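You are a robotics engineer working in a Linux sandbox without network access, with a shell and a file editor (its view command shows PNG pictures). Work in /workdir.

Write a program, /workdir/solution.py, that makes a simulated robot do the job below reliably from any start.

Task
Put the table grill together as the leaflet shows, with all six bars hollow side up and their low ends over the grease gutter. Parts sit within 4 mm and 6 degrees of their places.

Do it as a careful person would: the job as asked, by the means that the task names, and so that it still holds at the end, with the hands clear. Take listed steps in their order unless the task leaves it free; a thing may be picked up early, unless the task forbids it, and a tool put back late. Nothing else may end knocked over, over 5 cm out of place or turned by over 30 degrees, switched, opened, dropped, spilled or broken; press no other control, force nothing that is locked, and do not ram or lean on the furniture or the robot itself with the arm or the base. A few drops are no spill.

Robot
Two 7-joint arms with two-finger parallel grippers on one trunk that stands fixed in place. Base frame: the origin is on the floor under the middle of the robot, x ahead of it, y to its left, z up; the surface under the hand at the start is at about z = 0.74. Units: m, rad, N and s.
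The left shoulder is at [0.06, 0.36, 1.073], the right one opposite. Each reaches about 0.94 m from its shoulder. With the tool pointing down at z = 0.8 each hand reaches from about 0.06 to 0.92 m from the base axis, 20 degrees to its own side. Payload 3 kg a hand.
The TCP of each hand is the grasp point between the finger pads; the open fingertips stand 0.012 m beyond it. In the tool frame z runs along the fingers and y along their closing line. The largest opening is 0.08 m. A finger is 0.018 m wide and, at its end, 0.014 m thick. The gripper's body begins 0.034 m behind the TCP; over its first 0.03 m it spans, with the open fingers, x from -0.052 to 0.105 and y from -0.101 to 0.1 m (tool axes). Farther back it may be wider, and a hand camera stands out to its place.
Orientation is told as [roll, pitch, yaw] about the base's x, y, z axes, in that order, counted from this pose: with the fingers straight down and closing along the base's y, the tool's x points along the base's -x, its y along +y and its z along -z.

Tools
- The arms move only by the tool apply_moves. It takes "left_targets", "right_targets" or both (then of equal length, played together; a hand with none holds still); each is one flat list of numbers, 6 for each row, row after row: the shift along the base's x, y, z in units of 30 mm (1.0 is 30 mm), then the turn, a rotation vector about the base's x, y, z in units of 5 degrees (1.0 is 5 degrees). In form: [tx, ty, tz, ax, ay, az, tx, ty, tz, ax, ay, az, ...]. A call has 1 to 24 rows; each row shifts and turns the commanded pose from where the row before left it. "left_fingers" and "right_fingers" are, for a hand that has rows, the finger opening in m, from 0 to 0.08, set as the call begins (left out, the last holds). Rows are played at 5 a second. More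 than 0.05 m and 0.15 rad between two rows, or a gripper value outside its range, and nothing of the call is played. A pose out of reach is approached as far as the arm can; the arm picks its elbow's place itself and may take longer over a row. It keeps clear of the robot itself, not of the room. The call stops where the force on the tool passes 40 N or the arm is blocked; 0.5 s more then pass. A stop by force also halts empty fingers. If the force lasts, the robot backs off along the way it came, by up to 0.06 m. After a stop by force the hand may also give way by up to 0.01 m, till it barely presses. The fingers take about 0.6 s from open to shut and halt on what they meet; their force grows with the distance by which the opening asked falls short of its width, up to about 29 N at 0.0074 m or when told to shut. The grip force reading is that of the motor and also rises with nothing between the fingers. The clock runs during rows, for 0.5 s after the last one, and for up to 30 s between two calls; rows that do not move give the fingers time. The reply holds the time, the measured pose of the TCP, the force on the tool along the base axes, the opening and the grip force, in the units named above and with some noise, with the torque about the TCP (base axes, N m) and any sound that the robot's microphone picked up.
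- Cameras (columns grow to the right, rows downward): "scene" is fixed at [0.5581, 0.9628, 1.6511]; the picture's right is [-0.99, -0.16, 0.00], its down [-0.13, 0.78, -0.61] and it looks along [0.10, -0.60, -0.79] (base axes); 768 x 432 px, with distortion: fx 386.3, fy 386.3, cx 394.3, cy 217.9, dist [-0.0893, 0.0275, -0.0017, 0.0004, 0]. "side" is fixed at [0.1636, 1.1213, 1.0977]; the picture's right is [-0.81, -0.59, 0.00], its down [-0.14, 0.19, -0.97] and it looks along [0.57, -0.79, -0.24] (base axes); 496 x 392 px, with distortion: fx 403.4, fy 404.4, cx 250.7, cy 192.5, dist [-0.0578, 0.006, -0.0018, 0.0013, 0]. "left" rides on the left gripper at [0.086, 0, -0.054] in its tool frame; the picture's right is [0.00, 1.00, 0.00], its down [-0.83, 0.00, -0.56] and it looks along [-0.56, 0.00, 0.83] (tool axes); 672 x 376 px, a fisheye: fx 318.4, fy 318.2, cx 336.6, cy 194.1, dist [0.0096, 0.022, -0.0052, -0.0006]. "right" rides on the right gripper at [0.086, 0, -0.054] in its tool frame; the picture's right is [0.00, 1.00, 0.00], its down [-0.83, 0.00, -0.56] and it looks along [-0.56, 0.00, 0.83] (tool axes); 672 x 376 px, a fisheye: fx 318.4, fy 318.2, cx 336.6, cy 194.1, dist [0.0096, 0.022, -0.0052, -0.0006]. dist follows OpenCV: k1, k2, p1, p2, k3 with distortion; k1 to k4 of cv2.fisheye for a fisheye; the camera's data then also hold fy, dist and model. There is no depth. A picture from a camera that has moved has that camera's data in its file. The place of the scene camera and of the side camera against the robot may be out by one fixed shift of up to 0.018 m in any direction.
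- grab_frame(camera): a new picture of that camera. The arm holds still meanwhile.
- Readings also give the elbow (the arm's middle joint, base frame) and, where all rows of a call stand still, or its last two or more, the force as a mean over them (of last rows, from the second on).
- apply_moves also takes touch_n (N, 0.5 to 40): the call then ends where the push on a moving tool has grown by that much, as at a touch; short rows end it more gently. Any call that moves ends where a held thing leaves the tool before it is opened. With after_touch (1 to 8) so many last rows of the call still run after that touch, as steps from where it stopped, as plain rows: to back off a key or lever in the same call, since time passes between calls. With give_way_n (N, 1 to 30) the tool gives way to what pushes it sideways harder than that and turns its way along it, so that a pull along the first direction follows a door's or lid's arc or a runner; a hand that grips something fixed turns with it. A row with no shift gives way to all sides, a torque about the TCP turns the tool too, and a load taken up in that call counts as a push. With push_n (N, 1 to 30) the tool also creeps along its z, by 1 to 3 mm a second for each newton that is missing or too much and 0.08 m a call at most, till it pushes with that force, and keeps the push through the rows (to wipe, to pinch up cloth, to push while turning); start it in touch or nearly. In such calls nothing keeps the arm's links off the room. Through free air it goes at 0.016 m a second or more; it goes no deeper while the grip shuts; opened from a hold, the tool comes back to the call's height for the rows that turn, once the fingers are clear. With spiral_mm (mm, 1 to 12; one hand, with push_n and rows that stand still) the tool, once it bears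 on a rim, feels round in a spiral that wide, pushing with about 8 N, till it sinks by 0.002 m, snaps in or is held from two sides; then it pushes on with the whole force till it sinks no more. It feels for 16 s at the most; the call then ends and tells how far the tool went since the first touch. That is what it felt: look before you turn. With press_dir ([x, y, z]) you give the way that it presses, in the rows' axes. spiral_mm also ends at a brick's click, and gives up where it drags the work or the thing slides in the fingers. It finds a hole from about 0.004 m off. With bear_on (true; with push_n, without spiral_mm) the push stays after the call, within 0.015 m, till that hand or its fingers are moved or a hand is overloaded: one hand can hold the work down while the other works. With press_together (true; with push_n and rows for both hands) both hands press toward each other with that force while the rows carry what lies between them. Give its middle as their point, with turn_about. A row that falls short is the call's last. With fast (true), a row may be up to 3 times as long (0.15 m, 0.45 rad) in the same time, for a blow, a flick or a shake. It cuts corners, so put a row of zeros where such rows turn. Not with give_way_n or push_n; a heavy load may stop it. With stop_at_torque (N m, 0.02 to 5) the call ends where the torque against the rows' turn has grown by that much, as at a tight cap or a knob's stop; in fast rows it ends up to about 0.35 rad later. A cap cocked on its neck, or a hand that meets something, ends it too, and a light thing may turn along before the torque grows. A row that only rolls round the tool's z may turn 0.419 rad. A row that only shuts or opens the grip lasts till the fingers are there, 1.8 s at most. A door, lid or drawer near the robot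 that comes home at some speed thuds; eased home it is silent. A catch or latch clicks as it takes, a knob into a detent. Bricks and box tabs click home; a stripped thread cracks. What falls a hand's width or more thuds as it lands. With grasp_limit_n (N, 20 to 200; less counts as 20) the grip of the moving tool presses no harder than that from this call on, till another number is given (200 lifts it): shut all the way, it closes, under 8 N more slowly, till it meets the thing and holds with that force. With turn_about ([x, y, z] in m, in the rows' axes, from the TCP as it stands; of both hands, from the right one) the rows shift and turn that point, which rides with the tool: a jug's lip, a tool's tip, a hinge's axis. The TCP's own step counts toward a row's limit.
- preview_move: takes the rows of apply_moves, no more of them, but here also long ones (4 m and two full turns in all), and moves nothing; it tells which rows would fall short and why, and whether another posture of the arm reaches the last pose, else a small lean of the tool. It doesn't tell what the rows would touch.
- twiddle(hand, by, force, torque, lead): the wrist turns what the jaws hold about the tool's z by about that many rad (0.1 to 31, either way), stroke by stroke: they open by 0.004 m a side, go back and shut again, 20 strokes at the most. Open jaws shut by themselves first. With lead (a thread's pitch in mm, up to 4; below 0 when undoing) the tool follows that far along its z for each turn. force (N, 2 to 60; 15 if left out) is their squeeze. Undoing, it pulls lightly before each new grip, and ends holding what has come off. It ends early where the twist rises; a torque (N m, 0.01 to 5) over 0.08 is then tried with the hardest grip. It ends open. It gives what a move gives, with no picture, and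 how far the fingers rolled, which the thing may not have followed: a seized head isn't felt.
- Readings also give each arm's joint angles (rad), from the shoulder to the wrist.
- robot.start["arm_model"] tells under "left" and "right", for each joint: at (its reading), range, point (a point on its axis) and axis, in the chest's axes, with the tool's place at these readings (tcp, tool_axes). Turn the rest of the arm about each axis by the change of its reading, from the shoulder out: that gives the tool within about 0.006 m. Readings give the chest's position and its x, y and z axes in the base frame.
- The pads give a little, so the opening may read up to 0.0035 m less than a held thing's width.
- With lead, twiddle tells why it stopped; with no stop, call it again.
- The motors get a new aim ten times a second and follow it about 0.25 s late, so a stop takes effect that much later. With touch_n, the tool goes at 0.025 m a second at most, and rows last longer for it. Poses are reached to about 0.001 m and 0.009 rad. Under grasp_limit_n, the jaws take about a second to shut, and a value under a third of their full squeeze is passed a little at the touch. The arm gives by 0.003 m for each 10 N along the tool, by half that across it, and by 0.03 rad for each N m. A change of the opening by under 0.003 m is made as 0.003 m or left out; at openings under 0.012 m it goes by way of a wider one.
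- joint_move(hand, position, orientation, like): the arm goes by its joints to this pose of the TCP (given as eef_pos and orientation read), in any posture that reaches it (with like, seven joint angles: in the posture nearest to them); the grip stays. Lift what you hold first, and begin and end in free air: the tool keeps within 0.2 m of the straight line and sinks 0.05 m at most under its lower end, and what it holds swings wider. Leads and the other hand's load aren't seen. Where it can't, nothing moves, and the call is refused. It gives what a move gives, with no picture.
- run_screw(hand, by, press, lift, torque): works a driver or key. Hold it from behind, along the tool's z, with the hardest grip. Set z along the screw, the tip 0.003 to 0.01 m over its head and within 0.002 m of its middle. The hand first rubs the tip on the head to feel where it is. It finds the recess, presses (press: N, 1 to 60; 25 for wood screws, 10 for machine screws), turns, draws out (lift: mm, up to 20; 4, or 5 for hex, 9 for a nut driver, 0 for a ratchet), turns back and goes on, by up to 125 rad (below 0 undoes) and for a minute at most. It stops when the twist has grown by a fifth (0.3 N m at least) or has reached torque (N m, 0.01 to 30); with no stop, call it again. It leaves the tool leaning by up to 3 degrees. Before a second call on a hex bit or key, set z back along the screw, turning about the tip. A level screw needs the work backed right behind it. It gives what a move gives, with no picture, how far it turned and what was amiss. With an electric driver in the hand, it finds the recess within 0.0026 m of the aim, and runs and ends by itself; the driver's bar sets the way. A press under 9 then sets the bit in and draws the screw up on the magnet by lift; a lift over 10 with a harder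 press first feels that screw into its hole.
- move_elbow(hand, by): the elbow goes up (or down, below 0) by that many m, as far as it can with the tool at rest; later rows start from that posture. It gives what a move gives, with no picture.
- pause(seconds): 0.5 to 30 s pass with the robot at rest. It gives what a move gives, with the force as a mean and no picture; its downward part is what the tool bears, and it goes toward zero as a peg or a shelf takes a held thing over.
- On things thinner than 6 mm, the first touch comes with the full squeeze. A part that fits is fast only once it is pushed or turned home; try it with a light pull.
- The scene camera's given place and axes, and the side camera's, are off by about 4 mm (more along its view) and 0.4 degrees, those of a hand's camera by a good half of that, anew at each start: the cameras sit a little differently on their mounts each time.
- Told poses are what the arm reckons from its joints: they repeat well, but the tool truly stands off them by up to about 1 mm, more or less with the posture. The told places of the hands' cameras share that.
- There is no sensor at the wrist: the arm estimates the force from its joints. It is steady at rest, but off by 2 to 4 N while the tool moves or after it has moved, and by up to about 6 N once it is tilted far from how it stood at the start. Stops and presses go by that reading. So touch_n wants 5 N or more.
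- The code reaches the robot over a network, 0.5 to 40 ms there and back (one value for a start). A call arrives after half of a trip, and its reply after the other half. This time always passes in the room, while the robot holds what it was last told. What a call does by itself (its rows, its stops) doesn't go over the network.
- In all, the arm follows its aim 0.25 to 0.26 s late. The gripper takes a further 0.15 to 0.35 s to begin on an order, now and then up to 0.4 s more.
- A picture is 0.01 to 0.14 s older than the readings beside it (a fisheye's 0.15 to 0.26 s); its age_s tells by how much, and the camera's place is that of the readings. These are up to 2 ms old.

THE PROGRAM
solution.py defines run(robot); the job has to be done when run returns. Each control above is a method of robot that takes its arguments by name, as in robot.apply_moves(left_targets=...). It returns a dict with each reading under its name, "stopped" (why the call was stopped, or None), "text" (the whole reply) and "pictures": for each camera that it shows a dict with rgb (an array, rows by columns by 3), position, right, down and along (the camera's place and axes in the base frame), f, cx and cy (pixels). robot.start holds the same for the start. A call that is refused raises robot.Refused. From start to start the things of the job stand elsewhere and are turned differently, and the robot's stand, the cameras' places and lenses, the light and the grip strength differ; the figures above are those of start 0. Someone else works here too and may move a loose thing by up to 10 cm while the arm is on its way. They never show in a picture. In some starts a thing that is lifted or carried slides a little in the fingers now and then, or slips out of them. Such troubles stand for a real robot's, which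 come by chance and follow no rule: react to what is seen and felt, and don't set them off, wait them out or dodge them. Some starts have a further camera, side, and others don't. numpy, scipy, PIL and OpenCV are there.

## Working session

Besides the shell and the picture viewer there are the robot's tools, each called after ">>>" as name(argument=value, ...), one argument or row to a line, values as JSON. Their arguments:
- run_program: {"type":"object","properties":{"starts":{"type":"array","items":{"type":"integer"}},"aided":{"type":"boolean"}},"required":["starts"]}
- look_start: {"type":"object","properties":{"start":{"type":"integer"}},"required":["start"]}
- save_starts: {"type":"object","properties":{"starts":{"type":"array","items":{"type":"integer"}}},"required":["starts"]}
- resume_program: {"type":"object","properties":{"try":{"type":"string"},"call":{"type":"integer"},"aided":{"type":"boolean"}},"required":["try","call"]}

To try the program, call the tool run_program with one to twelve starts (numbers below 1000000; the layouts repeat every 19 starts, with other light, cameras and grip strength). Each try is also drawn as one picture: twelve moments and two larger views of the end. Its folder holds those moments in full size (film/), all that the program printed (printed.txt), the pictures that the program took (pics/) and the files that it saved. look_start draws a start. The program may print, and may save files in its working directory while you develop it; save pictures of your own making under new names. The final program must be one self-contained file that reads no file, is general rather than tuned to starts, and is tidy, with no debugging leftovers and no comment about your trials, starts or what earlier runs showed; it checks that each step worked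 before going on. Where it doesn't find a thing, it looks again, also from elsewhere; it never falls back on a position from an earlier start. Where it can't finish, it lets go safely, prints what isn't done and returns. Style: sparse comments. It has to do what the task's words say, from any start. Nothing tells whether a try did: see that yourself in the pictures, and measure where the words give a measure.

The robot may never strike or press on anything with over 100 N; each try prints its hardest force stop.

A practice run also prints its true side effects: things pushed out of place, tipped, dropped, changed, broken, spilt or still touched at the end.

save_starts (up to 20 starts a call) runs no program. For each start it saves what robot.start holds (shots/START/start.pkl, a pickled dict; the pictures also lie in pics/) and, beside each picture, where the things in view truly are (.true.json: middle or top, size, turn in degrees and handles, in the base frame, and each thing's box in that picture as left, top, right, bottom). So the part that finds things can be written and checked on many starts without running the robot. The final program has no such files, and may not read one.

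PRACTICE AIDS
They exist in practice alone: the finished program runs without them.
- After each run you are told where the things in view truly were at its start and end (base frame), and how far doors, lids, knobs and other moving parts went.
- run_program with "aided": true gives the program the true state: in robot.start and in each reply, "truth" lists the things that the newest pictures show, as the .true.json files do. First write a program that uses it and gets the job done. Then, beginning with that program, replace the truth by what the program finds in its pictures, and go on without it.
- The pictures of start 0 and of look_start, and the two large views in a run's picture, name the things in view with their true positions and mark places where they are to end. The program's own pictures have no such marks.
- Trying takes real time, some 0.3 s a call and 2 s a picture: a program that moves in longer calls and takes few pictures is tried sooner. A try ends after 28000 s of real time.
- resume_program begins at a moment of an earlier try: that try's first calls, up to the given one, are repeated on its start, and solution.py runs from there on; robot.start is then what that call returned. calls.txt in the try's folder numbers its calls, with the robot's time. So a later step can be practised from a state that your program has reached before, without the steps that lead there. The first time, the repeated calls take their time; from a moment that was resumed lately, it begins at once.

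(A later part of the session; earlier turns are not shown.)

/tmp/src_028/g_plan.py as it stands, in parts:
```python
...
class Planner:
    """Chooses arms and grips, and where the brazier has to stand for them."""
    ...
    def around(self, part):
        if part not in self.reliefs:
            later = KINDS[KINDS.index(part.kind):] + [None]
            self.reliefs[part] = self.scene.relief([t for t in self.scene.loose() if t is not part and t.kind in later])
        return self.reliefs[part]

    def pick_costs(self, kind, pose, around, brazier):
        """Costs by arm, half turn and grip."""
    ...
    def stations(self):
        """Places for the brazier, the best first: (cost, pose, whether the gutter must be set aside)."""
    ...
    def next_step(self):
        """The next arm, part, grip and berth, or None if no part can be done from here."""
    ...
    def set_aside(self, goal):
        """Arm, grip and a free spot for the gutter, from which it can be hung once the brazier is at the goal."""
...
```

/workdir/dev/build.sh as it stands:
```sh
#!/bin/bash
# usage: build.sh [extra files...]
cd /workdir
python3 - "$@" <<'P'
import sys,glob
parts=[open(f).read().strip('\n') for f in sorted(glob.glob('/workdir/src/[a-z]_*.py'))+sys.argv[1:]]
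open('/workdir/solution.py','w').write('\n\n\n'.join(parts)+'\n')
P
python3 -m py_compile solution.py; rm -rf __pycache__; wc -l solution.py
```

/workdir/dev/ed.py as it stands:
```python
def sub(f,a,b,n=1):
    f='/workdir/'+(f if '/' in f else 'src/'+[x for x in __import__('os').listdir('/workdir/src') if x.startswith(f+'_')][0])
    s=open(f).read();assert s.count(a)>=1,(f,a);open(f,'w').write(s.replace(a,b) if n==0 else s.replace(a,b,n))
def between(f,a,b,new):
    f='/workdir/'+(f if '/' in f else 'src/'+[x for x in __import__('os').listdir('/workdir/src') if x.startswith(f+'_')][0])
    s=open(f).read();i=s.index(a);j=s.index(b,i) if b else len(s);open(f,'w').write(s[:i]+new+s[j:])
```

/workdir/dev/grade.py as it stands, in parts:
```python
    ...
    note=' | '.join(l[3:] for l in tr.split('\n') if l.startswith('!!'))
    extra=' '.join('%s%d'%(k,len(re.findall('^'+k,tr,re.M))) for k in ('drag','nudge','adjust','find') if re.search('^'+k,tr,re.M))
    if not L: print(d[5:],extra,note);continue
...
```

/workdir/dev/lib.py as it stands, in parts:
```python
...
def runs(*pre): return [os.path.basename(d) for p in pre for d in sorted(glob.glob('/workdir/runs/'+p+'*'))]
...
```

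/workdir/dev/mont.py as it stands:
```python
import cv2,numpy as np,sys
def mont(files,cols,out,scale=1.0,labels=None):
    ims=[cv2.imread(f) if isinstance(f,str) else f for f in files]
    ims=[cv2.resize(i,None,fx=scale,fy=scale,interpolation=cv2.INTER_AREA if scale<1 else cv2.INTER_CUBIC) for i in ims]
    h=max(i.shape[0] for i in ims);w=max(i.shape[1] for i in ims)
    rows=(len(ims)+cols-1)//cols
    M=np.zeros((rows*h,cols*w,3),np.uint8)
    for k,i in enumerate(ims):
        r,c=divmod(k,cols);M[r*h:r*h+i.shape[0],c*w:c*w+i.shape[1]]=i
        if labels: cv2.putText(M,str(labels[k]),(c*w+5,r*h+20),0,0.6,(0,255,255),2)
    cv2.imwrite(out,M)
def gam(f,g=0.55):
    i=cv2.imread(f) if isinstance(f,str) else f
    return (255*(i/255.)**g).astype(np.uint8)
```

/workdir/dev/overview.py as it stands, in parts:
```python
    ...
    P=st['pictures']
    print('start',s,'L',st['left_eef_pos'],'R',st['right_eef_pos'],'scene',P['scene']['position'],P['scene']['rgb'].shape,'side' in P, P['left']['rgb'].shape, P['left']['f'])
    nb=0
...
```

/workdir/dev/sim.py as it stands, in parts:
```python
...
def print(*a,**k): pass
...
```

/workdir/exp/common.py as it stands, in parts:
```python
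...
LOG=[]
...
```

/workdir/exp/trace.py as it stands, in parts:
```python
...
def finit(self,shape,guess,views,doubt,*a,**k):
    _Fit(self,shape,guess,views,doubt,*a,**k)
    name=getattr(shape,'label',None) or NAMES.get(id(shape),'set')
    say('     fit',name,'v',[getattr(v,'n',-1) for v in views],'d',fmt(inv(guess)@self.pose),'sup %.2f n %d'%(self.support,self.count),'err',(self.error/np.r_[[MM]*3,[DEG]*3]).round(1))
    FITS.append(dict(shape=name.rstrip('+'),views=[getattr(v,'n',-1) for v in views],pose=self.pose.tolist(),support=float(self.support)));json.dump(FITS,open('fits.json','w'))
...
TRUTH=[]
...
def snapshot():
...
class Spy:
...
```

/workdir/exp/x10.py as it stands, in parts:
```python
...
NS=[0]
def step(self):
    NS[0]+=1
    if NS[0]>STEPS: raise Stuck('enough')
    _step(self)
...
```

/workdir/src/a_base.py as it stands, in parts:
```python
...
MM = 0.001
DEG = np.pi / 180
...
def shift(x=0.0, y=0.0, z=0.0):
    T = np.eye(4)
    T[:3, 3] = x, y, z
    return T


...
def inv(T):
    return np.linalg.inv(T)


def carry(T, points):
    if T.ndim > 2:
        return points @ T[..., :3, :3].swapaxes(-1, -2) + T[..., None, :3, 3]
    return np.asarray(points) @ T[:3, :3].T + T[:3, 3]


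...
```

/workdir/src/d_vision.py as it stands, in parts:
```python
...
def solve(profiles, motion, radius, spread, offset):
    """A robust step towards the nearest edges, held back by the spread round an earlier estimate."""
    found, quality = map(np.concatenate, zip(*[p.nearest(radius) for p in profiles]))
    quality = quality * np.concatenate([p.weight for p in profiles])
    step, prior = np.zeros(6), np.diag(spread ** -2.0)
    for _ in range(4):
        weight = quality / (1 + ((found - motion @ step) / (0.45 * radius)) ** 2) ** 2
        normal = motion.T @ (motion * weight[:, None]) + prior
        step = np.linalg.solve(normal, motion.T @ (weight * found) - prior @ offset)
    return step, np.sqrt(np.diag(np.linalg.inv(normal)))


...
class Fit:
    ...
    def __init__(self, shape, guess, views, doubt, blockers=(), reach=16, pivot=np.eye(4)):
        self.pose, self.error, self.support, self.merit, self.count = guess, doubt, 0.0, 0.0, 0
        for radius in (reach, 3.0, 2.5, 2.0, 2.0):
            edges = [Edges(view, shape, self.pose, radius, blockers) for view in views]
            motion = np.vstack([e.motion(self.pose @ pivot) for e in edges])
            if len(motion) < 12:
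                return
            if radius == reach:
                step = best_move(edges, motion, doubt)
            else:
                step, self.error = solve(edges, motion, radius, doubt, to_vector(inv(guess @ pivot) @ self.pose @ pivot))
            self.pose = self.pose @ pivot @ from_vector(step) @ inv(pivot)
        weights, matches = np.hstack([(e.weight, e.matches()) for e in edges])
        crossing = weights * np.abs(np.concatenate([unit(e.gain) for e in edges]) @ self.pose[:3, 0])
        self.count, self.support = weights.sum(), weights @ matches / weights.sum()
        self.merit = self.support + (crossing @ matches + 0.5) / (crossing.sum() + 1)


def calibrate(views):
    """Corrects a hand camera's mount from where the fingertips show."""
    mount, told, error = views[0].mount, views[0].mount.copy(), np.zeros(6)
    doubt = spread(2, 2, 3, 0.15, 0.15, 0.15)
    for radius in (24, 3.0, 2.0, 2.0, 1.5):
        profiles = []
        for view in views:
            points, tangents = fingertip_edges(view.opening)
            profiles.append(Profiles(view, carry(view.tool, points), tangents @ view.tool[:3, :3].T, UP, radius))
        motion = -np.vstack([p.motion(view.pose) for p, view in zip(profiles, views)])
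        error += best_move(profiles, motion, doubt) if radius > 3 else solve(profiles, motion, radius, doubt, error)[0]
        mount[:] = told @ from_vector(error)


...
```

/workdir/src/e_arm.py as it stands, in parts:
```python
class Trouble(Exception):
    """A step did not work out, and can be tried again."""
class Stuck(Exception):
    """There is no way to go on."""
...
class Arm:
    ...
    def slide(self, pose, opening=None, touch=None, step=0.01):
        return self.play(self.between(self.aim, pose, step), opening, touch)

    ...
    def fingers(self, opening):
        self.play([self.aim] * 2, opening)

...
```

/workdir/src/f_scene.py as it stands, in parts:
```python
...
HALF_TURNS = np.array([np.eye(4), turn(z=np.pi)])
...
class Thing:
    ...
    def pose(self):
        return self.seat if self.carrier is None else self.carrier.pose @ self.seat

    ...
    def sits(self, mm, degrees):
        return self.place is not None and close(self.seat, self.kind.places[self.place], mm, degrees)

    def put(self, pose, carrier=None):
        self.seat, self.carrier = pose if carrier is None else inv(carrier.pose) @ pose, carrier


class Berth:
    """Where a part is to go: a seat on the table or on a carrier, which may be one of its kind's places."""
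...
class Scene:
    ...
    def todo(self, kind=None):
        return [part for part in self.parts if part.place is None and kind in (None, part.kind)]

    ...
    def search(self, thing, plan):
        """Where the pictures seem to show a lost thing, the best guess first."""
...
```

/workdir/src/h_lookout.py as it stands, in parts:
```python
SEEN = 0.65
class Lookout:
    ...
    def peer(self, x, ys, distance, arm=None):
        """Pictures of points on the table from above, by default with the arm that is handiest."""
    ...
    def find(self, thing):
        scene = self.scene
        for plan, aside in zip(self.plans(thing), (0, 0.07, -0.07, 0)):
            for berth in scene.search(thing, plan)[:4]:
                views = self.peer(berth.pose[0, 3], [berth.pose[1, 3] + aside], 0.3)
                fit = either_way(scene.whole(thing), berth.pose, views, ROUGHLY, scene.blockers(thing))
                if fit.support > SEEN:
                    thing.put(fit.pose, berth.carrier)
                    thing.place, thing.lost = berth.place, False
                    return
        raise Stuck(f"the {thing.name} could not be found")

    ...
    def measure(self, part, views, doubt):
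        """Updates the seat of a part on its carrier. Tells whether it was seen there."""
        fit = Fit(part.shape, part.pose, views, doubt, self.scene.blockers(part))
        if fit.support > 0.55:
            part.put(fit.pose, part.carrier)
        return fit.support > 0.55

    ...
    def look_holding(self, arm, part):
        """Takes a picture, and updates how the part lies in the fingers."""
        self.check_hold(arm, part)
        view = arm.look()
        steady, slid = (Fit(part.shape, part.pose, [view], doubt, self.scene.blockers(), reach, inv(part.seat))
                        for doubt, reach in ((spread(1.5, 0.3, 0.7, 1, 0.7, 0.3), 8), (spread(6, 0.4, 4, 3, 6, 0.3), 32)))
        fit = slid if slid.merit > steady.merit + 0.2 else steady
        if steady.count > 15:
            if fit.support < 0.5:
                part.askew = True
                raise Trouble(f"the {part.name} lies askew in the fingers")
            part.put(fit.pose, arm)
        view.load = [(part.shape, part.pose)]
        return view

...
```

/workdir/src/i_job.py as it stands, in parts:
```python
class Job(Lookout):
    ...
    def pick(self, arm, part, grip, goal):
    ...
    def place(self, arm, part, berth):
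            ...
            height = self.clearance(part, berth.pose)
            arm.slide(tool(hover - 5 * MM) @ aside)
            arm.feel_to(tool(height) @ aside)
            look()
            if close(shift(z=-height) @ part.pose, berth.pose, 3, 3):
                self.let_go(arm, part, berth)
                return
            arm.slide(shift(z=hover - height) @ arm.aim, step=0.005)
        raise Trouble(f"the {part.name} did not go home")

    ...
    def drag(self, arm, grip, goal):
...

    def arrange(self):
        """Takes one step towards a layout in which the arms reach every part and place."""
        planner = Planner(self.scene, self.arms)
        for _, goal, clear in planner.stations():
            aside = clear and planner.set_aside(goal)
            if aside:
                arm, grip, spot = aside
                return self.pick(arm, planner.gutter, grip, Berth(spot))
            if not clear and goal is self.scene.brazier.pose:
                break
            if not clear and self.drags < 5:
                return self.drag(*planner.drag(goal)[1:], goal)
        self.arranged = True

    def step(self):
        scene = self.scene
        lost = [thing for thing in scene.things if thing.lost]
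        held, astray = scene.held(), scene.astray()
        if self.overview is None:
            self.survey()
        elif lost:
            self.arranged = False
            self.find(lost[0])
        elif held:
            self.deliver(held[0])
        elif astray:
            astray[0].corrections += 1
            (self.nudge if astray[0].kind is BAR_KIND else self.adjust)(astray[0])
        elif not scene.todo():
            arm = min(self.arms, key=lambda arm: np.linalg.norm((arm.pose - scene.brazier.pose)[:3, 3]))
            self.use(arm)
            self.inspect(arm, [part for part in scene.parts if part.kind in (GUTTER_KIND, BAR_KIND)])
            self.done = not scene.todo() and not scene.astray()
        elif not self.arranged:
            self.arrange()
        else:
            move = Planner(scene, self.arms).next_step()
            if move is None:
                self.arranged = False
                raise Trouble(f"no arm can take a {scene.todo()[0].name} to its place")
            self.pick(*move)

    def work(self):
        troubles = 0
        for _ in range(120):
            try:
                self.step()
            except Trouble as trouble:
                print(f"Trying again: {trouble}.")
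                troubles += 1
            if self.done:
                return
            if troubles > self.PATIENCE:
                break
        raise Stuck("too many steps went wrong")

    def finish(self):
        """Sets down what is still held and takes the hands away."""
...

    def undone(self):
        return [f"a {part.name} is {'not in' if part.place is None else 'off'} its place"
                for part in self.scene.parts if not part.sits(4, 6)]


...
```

```bash
cd /workdir; cat > exp/x11.py <<'E'
def run(robot):
    job=Job(Spy(robot));scene=job.scene;rng=np.random.default_rng(int(robot.start['left_eef_pos'][0]*1e4))
    while job.overview is None or any(t.lost for t in scene.things): job.step()
    out=[];D=[]
    for part in scene.parts[1:4]+[scene.parts[i] for i in (4,9,6,5,8,7)]:
        try:
            kind=part.kind;planner=Planner(scene,job.arms)
            picks=planner.pick_costs(kind,part.pose,planner.around(part),scene.brazier.pose)+kind.costs+rng.random(len(kind.costs))*1.5
            if not np.isfinite(picks.min()): continue
            a,h,g=np.unravel_index(picks.argmin(),picks.shape);arm=job.arms[a];grip=HALF_TURNS[h]@kind.grips[g]
            job.pick(arm,part,grip,None);start=job.origin.pose
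            hgt=rng.uniform(0.04,0.09);arm.slide(shift(z=hgt-0.04)@arm.aim)
            arm.fingers(kind.width+3*MM);part.put(part.pose);part.lost=True
            snapshot();n=len(LOG)
            last=part.pose[:2,3];job.peer(last[0],last[1]+np.array([-0.06,0.06]),0.36)
            mid=carry(start,[0,0,kind.top/2])
            known=[carry(p.pose,[0,0,kind.top/2]) for p in scene.parts if p.kind is kind and not p.lost]+[d['c'] for d in D if d['name']==part.name and d['away']]
            c=[t for t in TRUTH[0] if part.name in t['name'] and 'block' not in t['name']]
            t=max(c,key=lambda t:min([np.linalg.norm(k-np.array(t['centre'])) for k in known]+[9]))
            off=((t['centre']-mid)@start[:3,:3])/MM;away=bool(np.linalg.norm(off[1:])>3 or t['tilt']>8)
            D.append(dict(name=part.name,i=scene.parts.index(part),view=n,c=list(map(float,t['centre'])),yaw=float(t['yaw']),tilt=float(t['tilt']),away=away));json.dump(D,open('drops.json','w'))
            out.append('%s h%.0f (%.0f,%.0f,%.0f) tilt%.0f'%(part.name,hgt/MM,*off,t['tilt']))
            job.peer(t['centre'][0],[t['centre'][1]],0.3)
            if not away:
                part.seat,part.carrier,part.lost=job.origin.seat@shift(off[0]*MM),job.origin.carrier,False
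        except Trouble as e:
            out.append(part.name+' trouble')
            for t in scene.stands: t.lost=False
    print('; '.join(out))
E
dev/build.sh exp/common.py exp/trace.py exp/x11.py
```

```text
1604 solution.py
```

>>> run_program(
  starts=[133,134,135,136],
  aided=true,
)

```text
start 133: the program ran to its end; ended at 332 s after 182 calls; force stops 0; side effects: none; picture: runs/032_start133/film.png
truly, at the start (base frame, m): table brazier middle [0.767, 0.216, 0.789], turned -84.0 degrees; coal pan middle [0.732, 0.678, 0.754], turned 143.0 degrees; grease gutter middle [0.57, 0.243, 0.75], turned -99.0 degrees; notched rail middle [0.802, 0.503, 0.771], turned 9.0 degrees; notched rail middle [0.81, 0.454, 0.771], turned 9.0 degrees; grill bar middle [0.696, -0.001, 0.769], turned -88.0 degrees; grill bar middle [0.697, -0.041, 0.769], turned -88.0 degrees; grill bar middle [0.698, -0.081, 0.769], turned -88.0 degrees; grill bar middle [0.699, -0.121, 0.769], turned -88.0 degrees; grill bar middle [0.701, -0.161, 0.769], turned -88.0 degrees; grill bar middle [0.702, -0.201, 0.769], turned -88.0 degrees; notched block middle [0.699, -0.101, 0.754], turned -88.0 degrees; slotted block middle [0.806, 0.478, 0.752], turned -81.0 degrees
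truly, at the end (base frame, m): table brazier middle [0.767, 0.216, 0.789], turned -84.0 degrees; coal pan middle [0.732, 0.678, 0.754], turned 143.0 degrees; grease gutter middle [0.57, 0.243, 0.75], turned -98.0 degrees; notched rail middle [0.803, 0.504, 0.771], turned 9.0 degrees; notched rail middle [0.809, 0.454, 0.771], turned 9.0 degrees; grill bar middle [0.694, -0.001, 0.769], turned -88.0 degrees; grill bar middle [0.698, -0.041, 0.769], turned -88.0 degrees; grill bar middle [0.697, -0.081, 0.769], turned -88.0 degrees; grill bar middle [0.7, -0.121, 0.769], turned -88.0 degrees; grill bar middle [0.701, -0.161, 0.769], turned -88.0 degrees; grill bar middle [0.701, -0.201, 0.769], turned -88.0 degrees; notched block middle [0.699, -0.101, 0.754], turned -88.0 degrees
rail h70 (-1,-0,0) tilt0; rail h60 (1,-0,0) tilt0; gutter h57 (-1,-1,0) tilt0; bar h42 (-1,-1,0) tilt0; bar h51 (-1,-1,-0) tilt0; bar h58 (-1,-0,0) tilt0; bar h42 (-0,-0,0) tilt0; bar h72 (1,-0,0) tilt0; bar h69 (-1,-0,-0) tilt0

start 134: the program ran to its end; ended at 331 s after 182 calls; force stops 0; side effects: none; picture: runs/032_start134/film.png
truly, at the start (base frame, m): table brazier middle [0.752, 0.23, 0.789], turned -174.0 degrees; coal pan middle [0.796, 0.633, 0.754], turned -105.0 degrees; grease gutter middle [0.732, 0.046, 0.75], turned -179.0 degrees; notched rail middle [0.737, 0.452, 0.771], turned 1.0 degrees; notched rail middle [0.738, 0.402, 0.771], turned 1.0 degrees; grill bar middle [0.83, -0.066, 0.769], turned -88.0 degrees; grill bar middle [0.831, -0.106, 0.769], turned -88.0 degrees; grill bar middle [0.832, -0.146, 0.769], turned -88.0 degrees; grill bar middle [0.833, -0.186, 0.769], turned -88.0 degrees; grill bar middle [0.834, -0.226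, 0.769], turned -88.0 degrees; grill bar middle [0.836, -0.266, 0.769], turned -88.0 degrees; notched block middle [0.833, -0.166, 0.754], turned -88.0 degrees
truly, at the end (base frame, m): table brazier middle [0.752, 0.23, 0.789], turned -174.0 degrees; coal pan middle [0.796, 0.633, 0.754], turned -105.0 degrees; grease gutter middle [0.731, 0.047, 0.75], turned -178.0 degrees; notched rail middle [0.736, 0.452, 0.771], turned 1.0 degrees; notched rail middle [0.738, 0.402, 0.771], turned 1.0 degrees; grill bar middle [0.83, -0.067, 0.769], turned -88.0 degrees; grill bar middle [0.831, -0.107, 0.769], turned -88.0 degrees; grill bar middle [0.832, -0.146, 0.769], turned -88.0 degrees; grill bar middle [0.833, -0.186, 0.769], turned -88.0 degrees; grill bar middle [0.834, -0.226, 0.769], turned -88.0 degrees; grill bar middle [0.835, -0.266, 0.769], turned -88.0 degrees; notched block middle [0.833, -0.166, 0.754], turned -88.0 degrees; leaflet middle [1.077, 0.042, 0.873], turned -84.0 degrees
rail h62 (0,0,-0) tilt0; rail h48 (-1,1,-0) tilt0; gutter h77 (1,1,-1) tilt0; bar h80 (1,0,0) tilt0; bar h74 (2,1,-0) tilt0; bar h77 (1,0,-0) tilt0; bar h76 (1,0,0) tilt0; bar h57 (1,0,-0) tilt0; bar h48 (1,0,-0) tilt0

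start 135: the program ran to its end; ended at 299 s after 156 calls; force stops 0; side effects: none; picture: runs/032_start135/film.png
truly, at the start (base frame, m): table brazier middle [0.748, 0.165, 0.789], turned -93.0 degrees; coal pan middle [0.729, 0.659, 0.754], turned 50.0 degrees; grease gutter middle [0.603, -0.017, 0.75], turned 88.0 degrees; notched rail middle [0.811, 0.451, 0.771], turned 11.0 degrees; notched rail middle [0.82, 0.402, 0.771], turned 11.0 degrees; grill bar middle [0.765, -0.034, 0.769], turned -88.0 degrees; grill bar middle [0.766, -0.074, 0.769], turned -88.0 degrees; grill bar middle [0.768, -0.114, 0.769], turned -88.0 degrees; grill bar middle [0.769, -0.154, 0.769], turned -88.0 degrees; grill bar middle [0.77, -0.194, 0.769], turned -88.0 degrees; grill bar middle [0.771, -0.234, 0.769], turned -88.0 degrees; notched block middle [0.768, -0.134, 0.754], turned -88.0 degrees; slotted block middle [0.816, 0.426, 0.752], turned -79.0 degrees
truly, at the end (base frame, m): table brazier middle [0.748, 0.165, 0.789], turned -93.0 degrees; coal pan middle [0.729, 0.659, 0.754], turned 50.0 degrees; grease gutter middle [0.558, 0.037, 0.75], turned 88.0 degrees; notched rail middle [0.811, 0.451, 0.771], turned 11.0 degrees; notched rail middle [0.82, 0.402, 0.771], turned 11.0 degrees; grill bar middle [0.765, -0.034, 0.769], turned -88.0 degrees; grill bar middle [0.767, -0.074, 0.769], turned -88.0 degrees; grill bar middle [0.767, -0.114, 0.769], turned -88.0 degrees; grill bar middle [0.769, -0.154, 0.769], turned -88.0 degrees; grill bar middle [0.77, -0.194, 0.769], turned -88.0 degrees; grill bar middle [0.771, -0.234, 0.769], turned -88.0 degrees; notched block middle [0.768, -0.134, 0.754], turned -88.0 degrees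; leaflet middle [1.075, 0.099, 0.873], turned -80.0 degrees
rail h86 (0,1,-0) tilt0; rail h51 (1,1,-0) tilt0; gutter trouble; bar h56 (-1,-0,1) tilt0; bar h63 (-1,0,1) tilt0; bar h73 (-0,0,1) tilt0; bar h69 (0,0,1) tilt0; bar h48 (-1,1,1) tilt0

start 136: the program ran to its end; ended at 356 s after 187 calls; force stops 0; side effects: none; picture: runs/032_start136/film.png
truly, at the start (base frame, m): table brazier middle [0.75, 0.168, 0.789], turned -92.0 degrees; coal pan middle [0.723, 0.635, 0.754], turned 68.0 degrees; grease gutter middle [0.592, 0.066, 0.75], turned -100.0 degrees; notched rail middle [0.805, 0.444, 0.771], turned -2.0 degrees; notched rail middle [0.803, 0.394, 0.771], turned -2.0 degrees; grill bar middle [0.84, -0.076, 0.769], turned -120.0 degrees; grill bar middle [0.82, -0.111, 0.769], turned -120.0 degrees; grill bar middle [0.8, -0.146, 0.769], turned -120.0 degrees; grill bar middle [0.78, -0.181, 0.769], turned -120.0 degrees; grill bar middle [0.761, -0.215, 0.769], turned -120.0 degrees; grill bar middle [0.741, -0.25, 0.769], turned -120.0 degrees; notched block middle [0.79, -0.163, 0.754], turned -120.0 degrees; slotted block middle [0.804, 0.419, 0.752], turned -92.0 degrees
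truly, at the end (base frame, m): table brazier middle [0.75, 0.168, 0.789], turned -92.0 degrees; coal pan middle [0.723, 0.635, 0.754], turned 68.0 degrees; grease gutter middle [0.591, 0.066, 0.75], turned -101.0 degrees; notched rail middle [0.805, 0.445, 0.771], turned -3.0 degrees; notched rail middle [0.802, 0.395, 0.771], turned -2.0 degrees; grill bar middle [0.84, -0.076, 0.769], turned -120.0 degrees; grill bar middle [0.82, -0.111, 0.769], turned -120.0 degrees; grill bar middle [0.8, -0.145, 0.769], turned -120.0 degrees; grill bar middle [0.78, -0.18, 0.769], turned -120.0 degrees; grill bar middle [0.76, -0.215, 0.769], turned -120.0 degrees; grill bar middle [0.741, -0.25, 0.769], turned -120.0 degrees; notched block middle [0.79, -0.163, 0.754], turned -120.0 degrees
rail h77 (-1,1,1) tilt0; rail h59 (1,-1,0) tilt0; gutter h60 (2,-1,0) tilt0; bar h69 (1,-0,-1) tilt0; bar h72 (-0,0,-0) tilt0; bar h73 (1,1,-0) tilt0; bar h64 (1,0,-1) tilt0; bar h84 (1,1,-0) tilt0; bar h50 (1,0,-0) tilt0
```

```bash
cd /workdir/dev && cat > t32.py <<'E'
from lib import *
import collections
S=collections.defaultdict(list)
for d in runs(*sys.argv[1:]):
    step=None;prev=None
    for l in open('/workdir/runs/'+d+'/trace.txt'):
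        if l[0] not in ' !': step=l.split()[0]
        m=re.match(r'\s+fit ([a-z ]+\+?) v \[(.*?)\] .* sup (\S+) n (\d+)',l)
        if m and step not in ('survey','find'):
            if step=='place' and '+' not in m[1]:
                if prev==m[2]: continue
                prev=m[2]
            S[step,m[1]].append((float(m[3]),d+':'+m[2]))
for k,v in sorted(S.items()):
    v.sort();print(k,len(v),np.percentile([a for a,b in v],[0,2,10,50]).round(2),v[0][1][:3]+v[0][1][9:],v[1][1][:3]+v[1][1][9:] if len(v)>1 else '')
E
python3 t32.py 027 028_start119 028_start12[1-9] 028_start13 029
cat > e1.py <<'E'
from ed import *
sub('d','''    return step, np.sqrt(np.diag(np.linalg.inv(normal)))''','''    return step''')
sub('d','self.pose, self.error, self.support, self.merit, self.count = guess, doubt, 0.0, 0.0, 0','self.pose, self.support, self.merit, self.count = guess, 0.0, 0.0, 0')
sub('d','step, self.error = solve(','step = solve(')
sub('d','doubt, error)[0]','doubt, error)')
sub('exp/trace.py',",'err',(self.error/np.r_[[MM]*3,[DEG]*3]).round(1))",",'m %.2f'%self.merit)")
sub('i','''        raise Trouble(f"the {part.name} did not go home")''','''        part.askew = True
        raise Trouble(f"the {part.name} did not go home")''')
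between('i','    def arrange','    def step','''    def arrange(self):
        """Takes one step towards a layout in which the arms reach every part and place. Tells whether there was one."""
        planner = Planner(self.scene, self.arms)
        for _, goal, clear in planner.stations():
            aside = clear and planner.set_aside(goal)
            if aside:
                arm, grip, spot = aside
                self.pick(arm, planner.gutter, grip, Berth(spot))
                return True
            if not clear and goal is self.scene.brazier.pose:
                break
            if not clear and self.drags < 5:
                self.drag(*planner.drag(goal)[1:], goal)
                return True
        return False

    def advance(self):
        move = self.arranged and Planner(self.scene, self.arms).next_step()
        if move:
            self.pick(*move)
        elif self.arrange():
            self.arranged = False
        elif self.arranged:
            raise Stuck(f"no arm can take a {self.scene.todo()[0].name} to its place")
        else:
            self.arranged = True

''')
between('i','        elif not self.arranged:\n            self.arrange()','    def work','''        else:
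            self.advance()

''')
between('i','    def undone',None,'''
def run(robot):
    job = Job(robot)
    try:
        job.work()
    except (Stuck, robot.Refused) as reason:
        print(f"Stopping: {reason}.")
    job.finish()
    left = [part.name for part in job.scene.parts if not part.sits(4, 6)]
    if left:
        print("Not in place:", ", ".join(f"{left.count(name)} x {name}" for name in dict.fromkeys(left)))
    else:
        print("The grill is put together.")
''')
E
python3 e1.py
```

```text
('adjust', 'brazier+') 2 [0.83 0.83 0.84 0.9 ] 027126:16 027126:17
('drag', 'bar stand+') 4 [0.89 0.89 0.89 0.9 ] 027127:6 028121:15
('drag', 'brazier+') 33 [0.83 0.85 0.88 0.93] 028122:6 028131:15
('drag', 'gutter+') 6 [0.8  0.81 0.84 0.94] 028122:6 027127:6
('drag', 'pan+') 1 [1. 1. 1. 1.] 028131:15 
('drag', 'rail stand+') 2 [0.92 0.92 0.92 0.94] 028129:6 028122:6
('inspect', 'bar') 405 [0.73 0.78 0.84 0.92] 029132:78 027126:78
('inspect', 'brazier+') 177 [0.8  0.84 0.87 0.92] 027127:73 027126:49
('inspect', 'gutter') 28 [0.74 0.75 0.82 0.94] 028124:74 027127:72
('inspect', 'pan') 16 [0.87 0.88 0.94 1.  ] 028124:19 027126:18
('inspect', 'rail') 42 [0.89 0.9  0.92 0.98] 028122:20 028131:29
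('nudge', 'brazier+') 5 [0.85 0.85 0.87 0.93] 027126:50 028131:63
('pick', 'bar') 84 [0.85 0.89 0.91 0.96] 027126:61, 62 028123:56, 57
('pick', 'bar stand+') 168 [0.87 0.91 0.94 0.97] 028128:31 028119:45
('pick', 'gutter+') 44 [0.76 0.78 0.86 0.93] 028124:7 028124:6
('pick', 'pan+') 28 [0.76 0.8  0.84 0.93] 028124:14 028119:14
('pick', 'rail') 28 [0.93 0.94 0.97 0.99] 027126:19, 20 027126:25, 26
('pick', 'rail stand+') 56 [0.72 0.76 0.9  0.94] 027126:25 027126:19
('place', 'bar') 256 [0.72 0.82 0.88 0.96] 028129:61 028131:45
('place', 'bar stand+') 2 [0.95 0.95 0.95 0.96] 028130:8 028119:8
('place', 'brazier+') 429 [0.75 0.84 0.88 0.93] 028119:8 029132:13
('place', 'gutter') 63 [0.84 0.85 0.92 0.95] 028130:9 028124:9
('place', 'pan') 42 [0.   0.71 0.88 0.97] 028119:18 028124:18
('place', 'rail') 86 [0.96 0.97 0.98 1.  ] 028121:34 028121:28
('place', 'rail stand+') 4 [0.88 0.88 0.89 0.92] 028121:12 028131:12
```

```bash
cd /workdir/dev && cat > e1.py <<'E'
from ed import *
sub('h','''        if fit.support > 0.55:
            part.put(fit.pose, part.carrier)
        return fit.support > 0.55''','''        if fit.support > SEEN:
            part.put(fit.pose, part.carrier)
        return fit.support > SEEN''')
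sub('dev/grade.py',"extra=' '.join('%s%d'%(k,len(re.findall('^'+k,tr,re.M))) for k in ('drag','nudge','adjust','find') if re.search('^'+k,tr,re.M))","extra=' '.join('%s%d'%(k,len(re.findall('^'+k,tr,re.M))-5*(k=='find')) for k in ('drag','nudge','adjust','find','put_back','hand_over') if len(re.findall('^'+k,tr,re.M))>5*(k=='find'))")
E
python3 e1.py; ./build.sh exp/common.py exp/trace.py
```

```text
1581 solution.py
```

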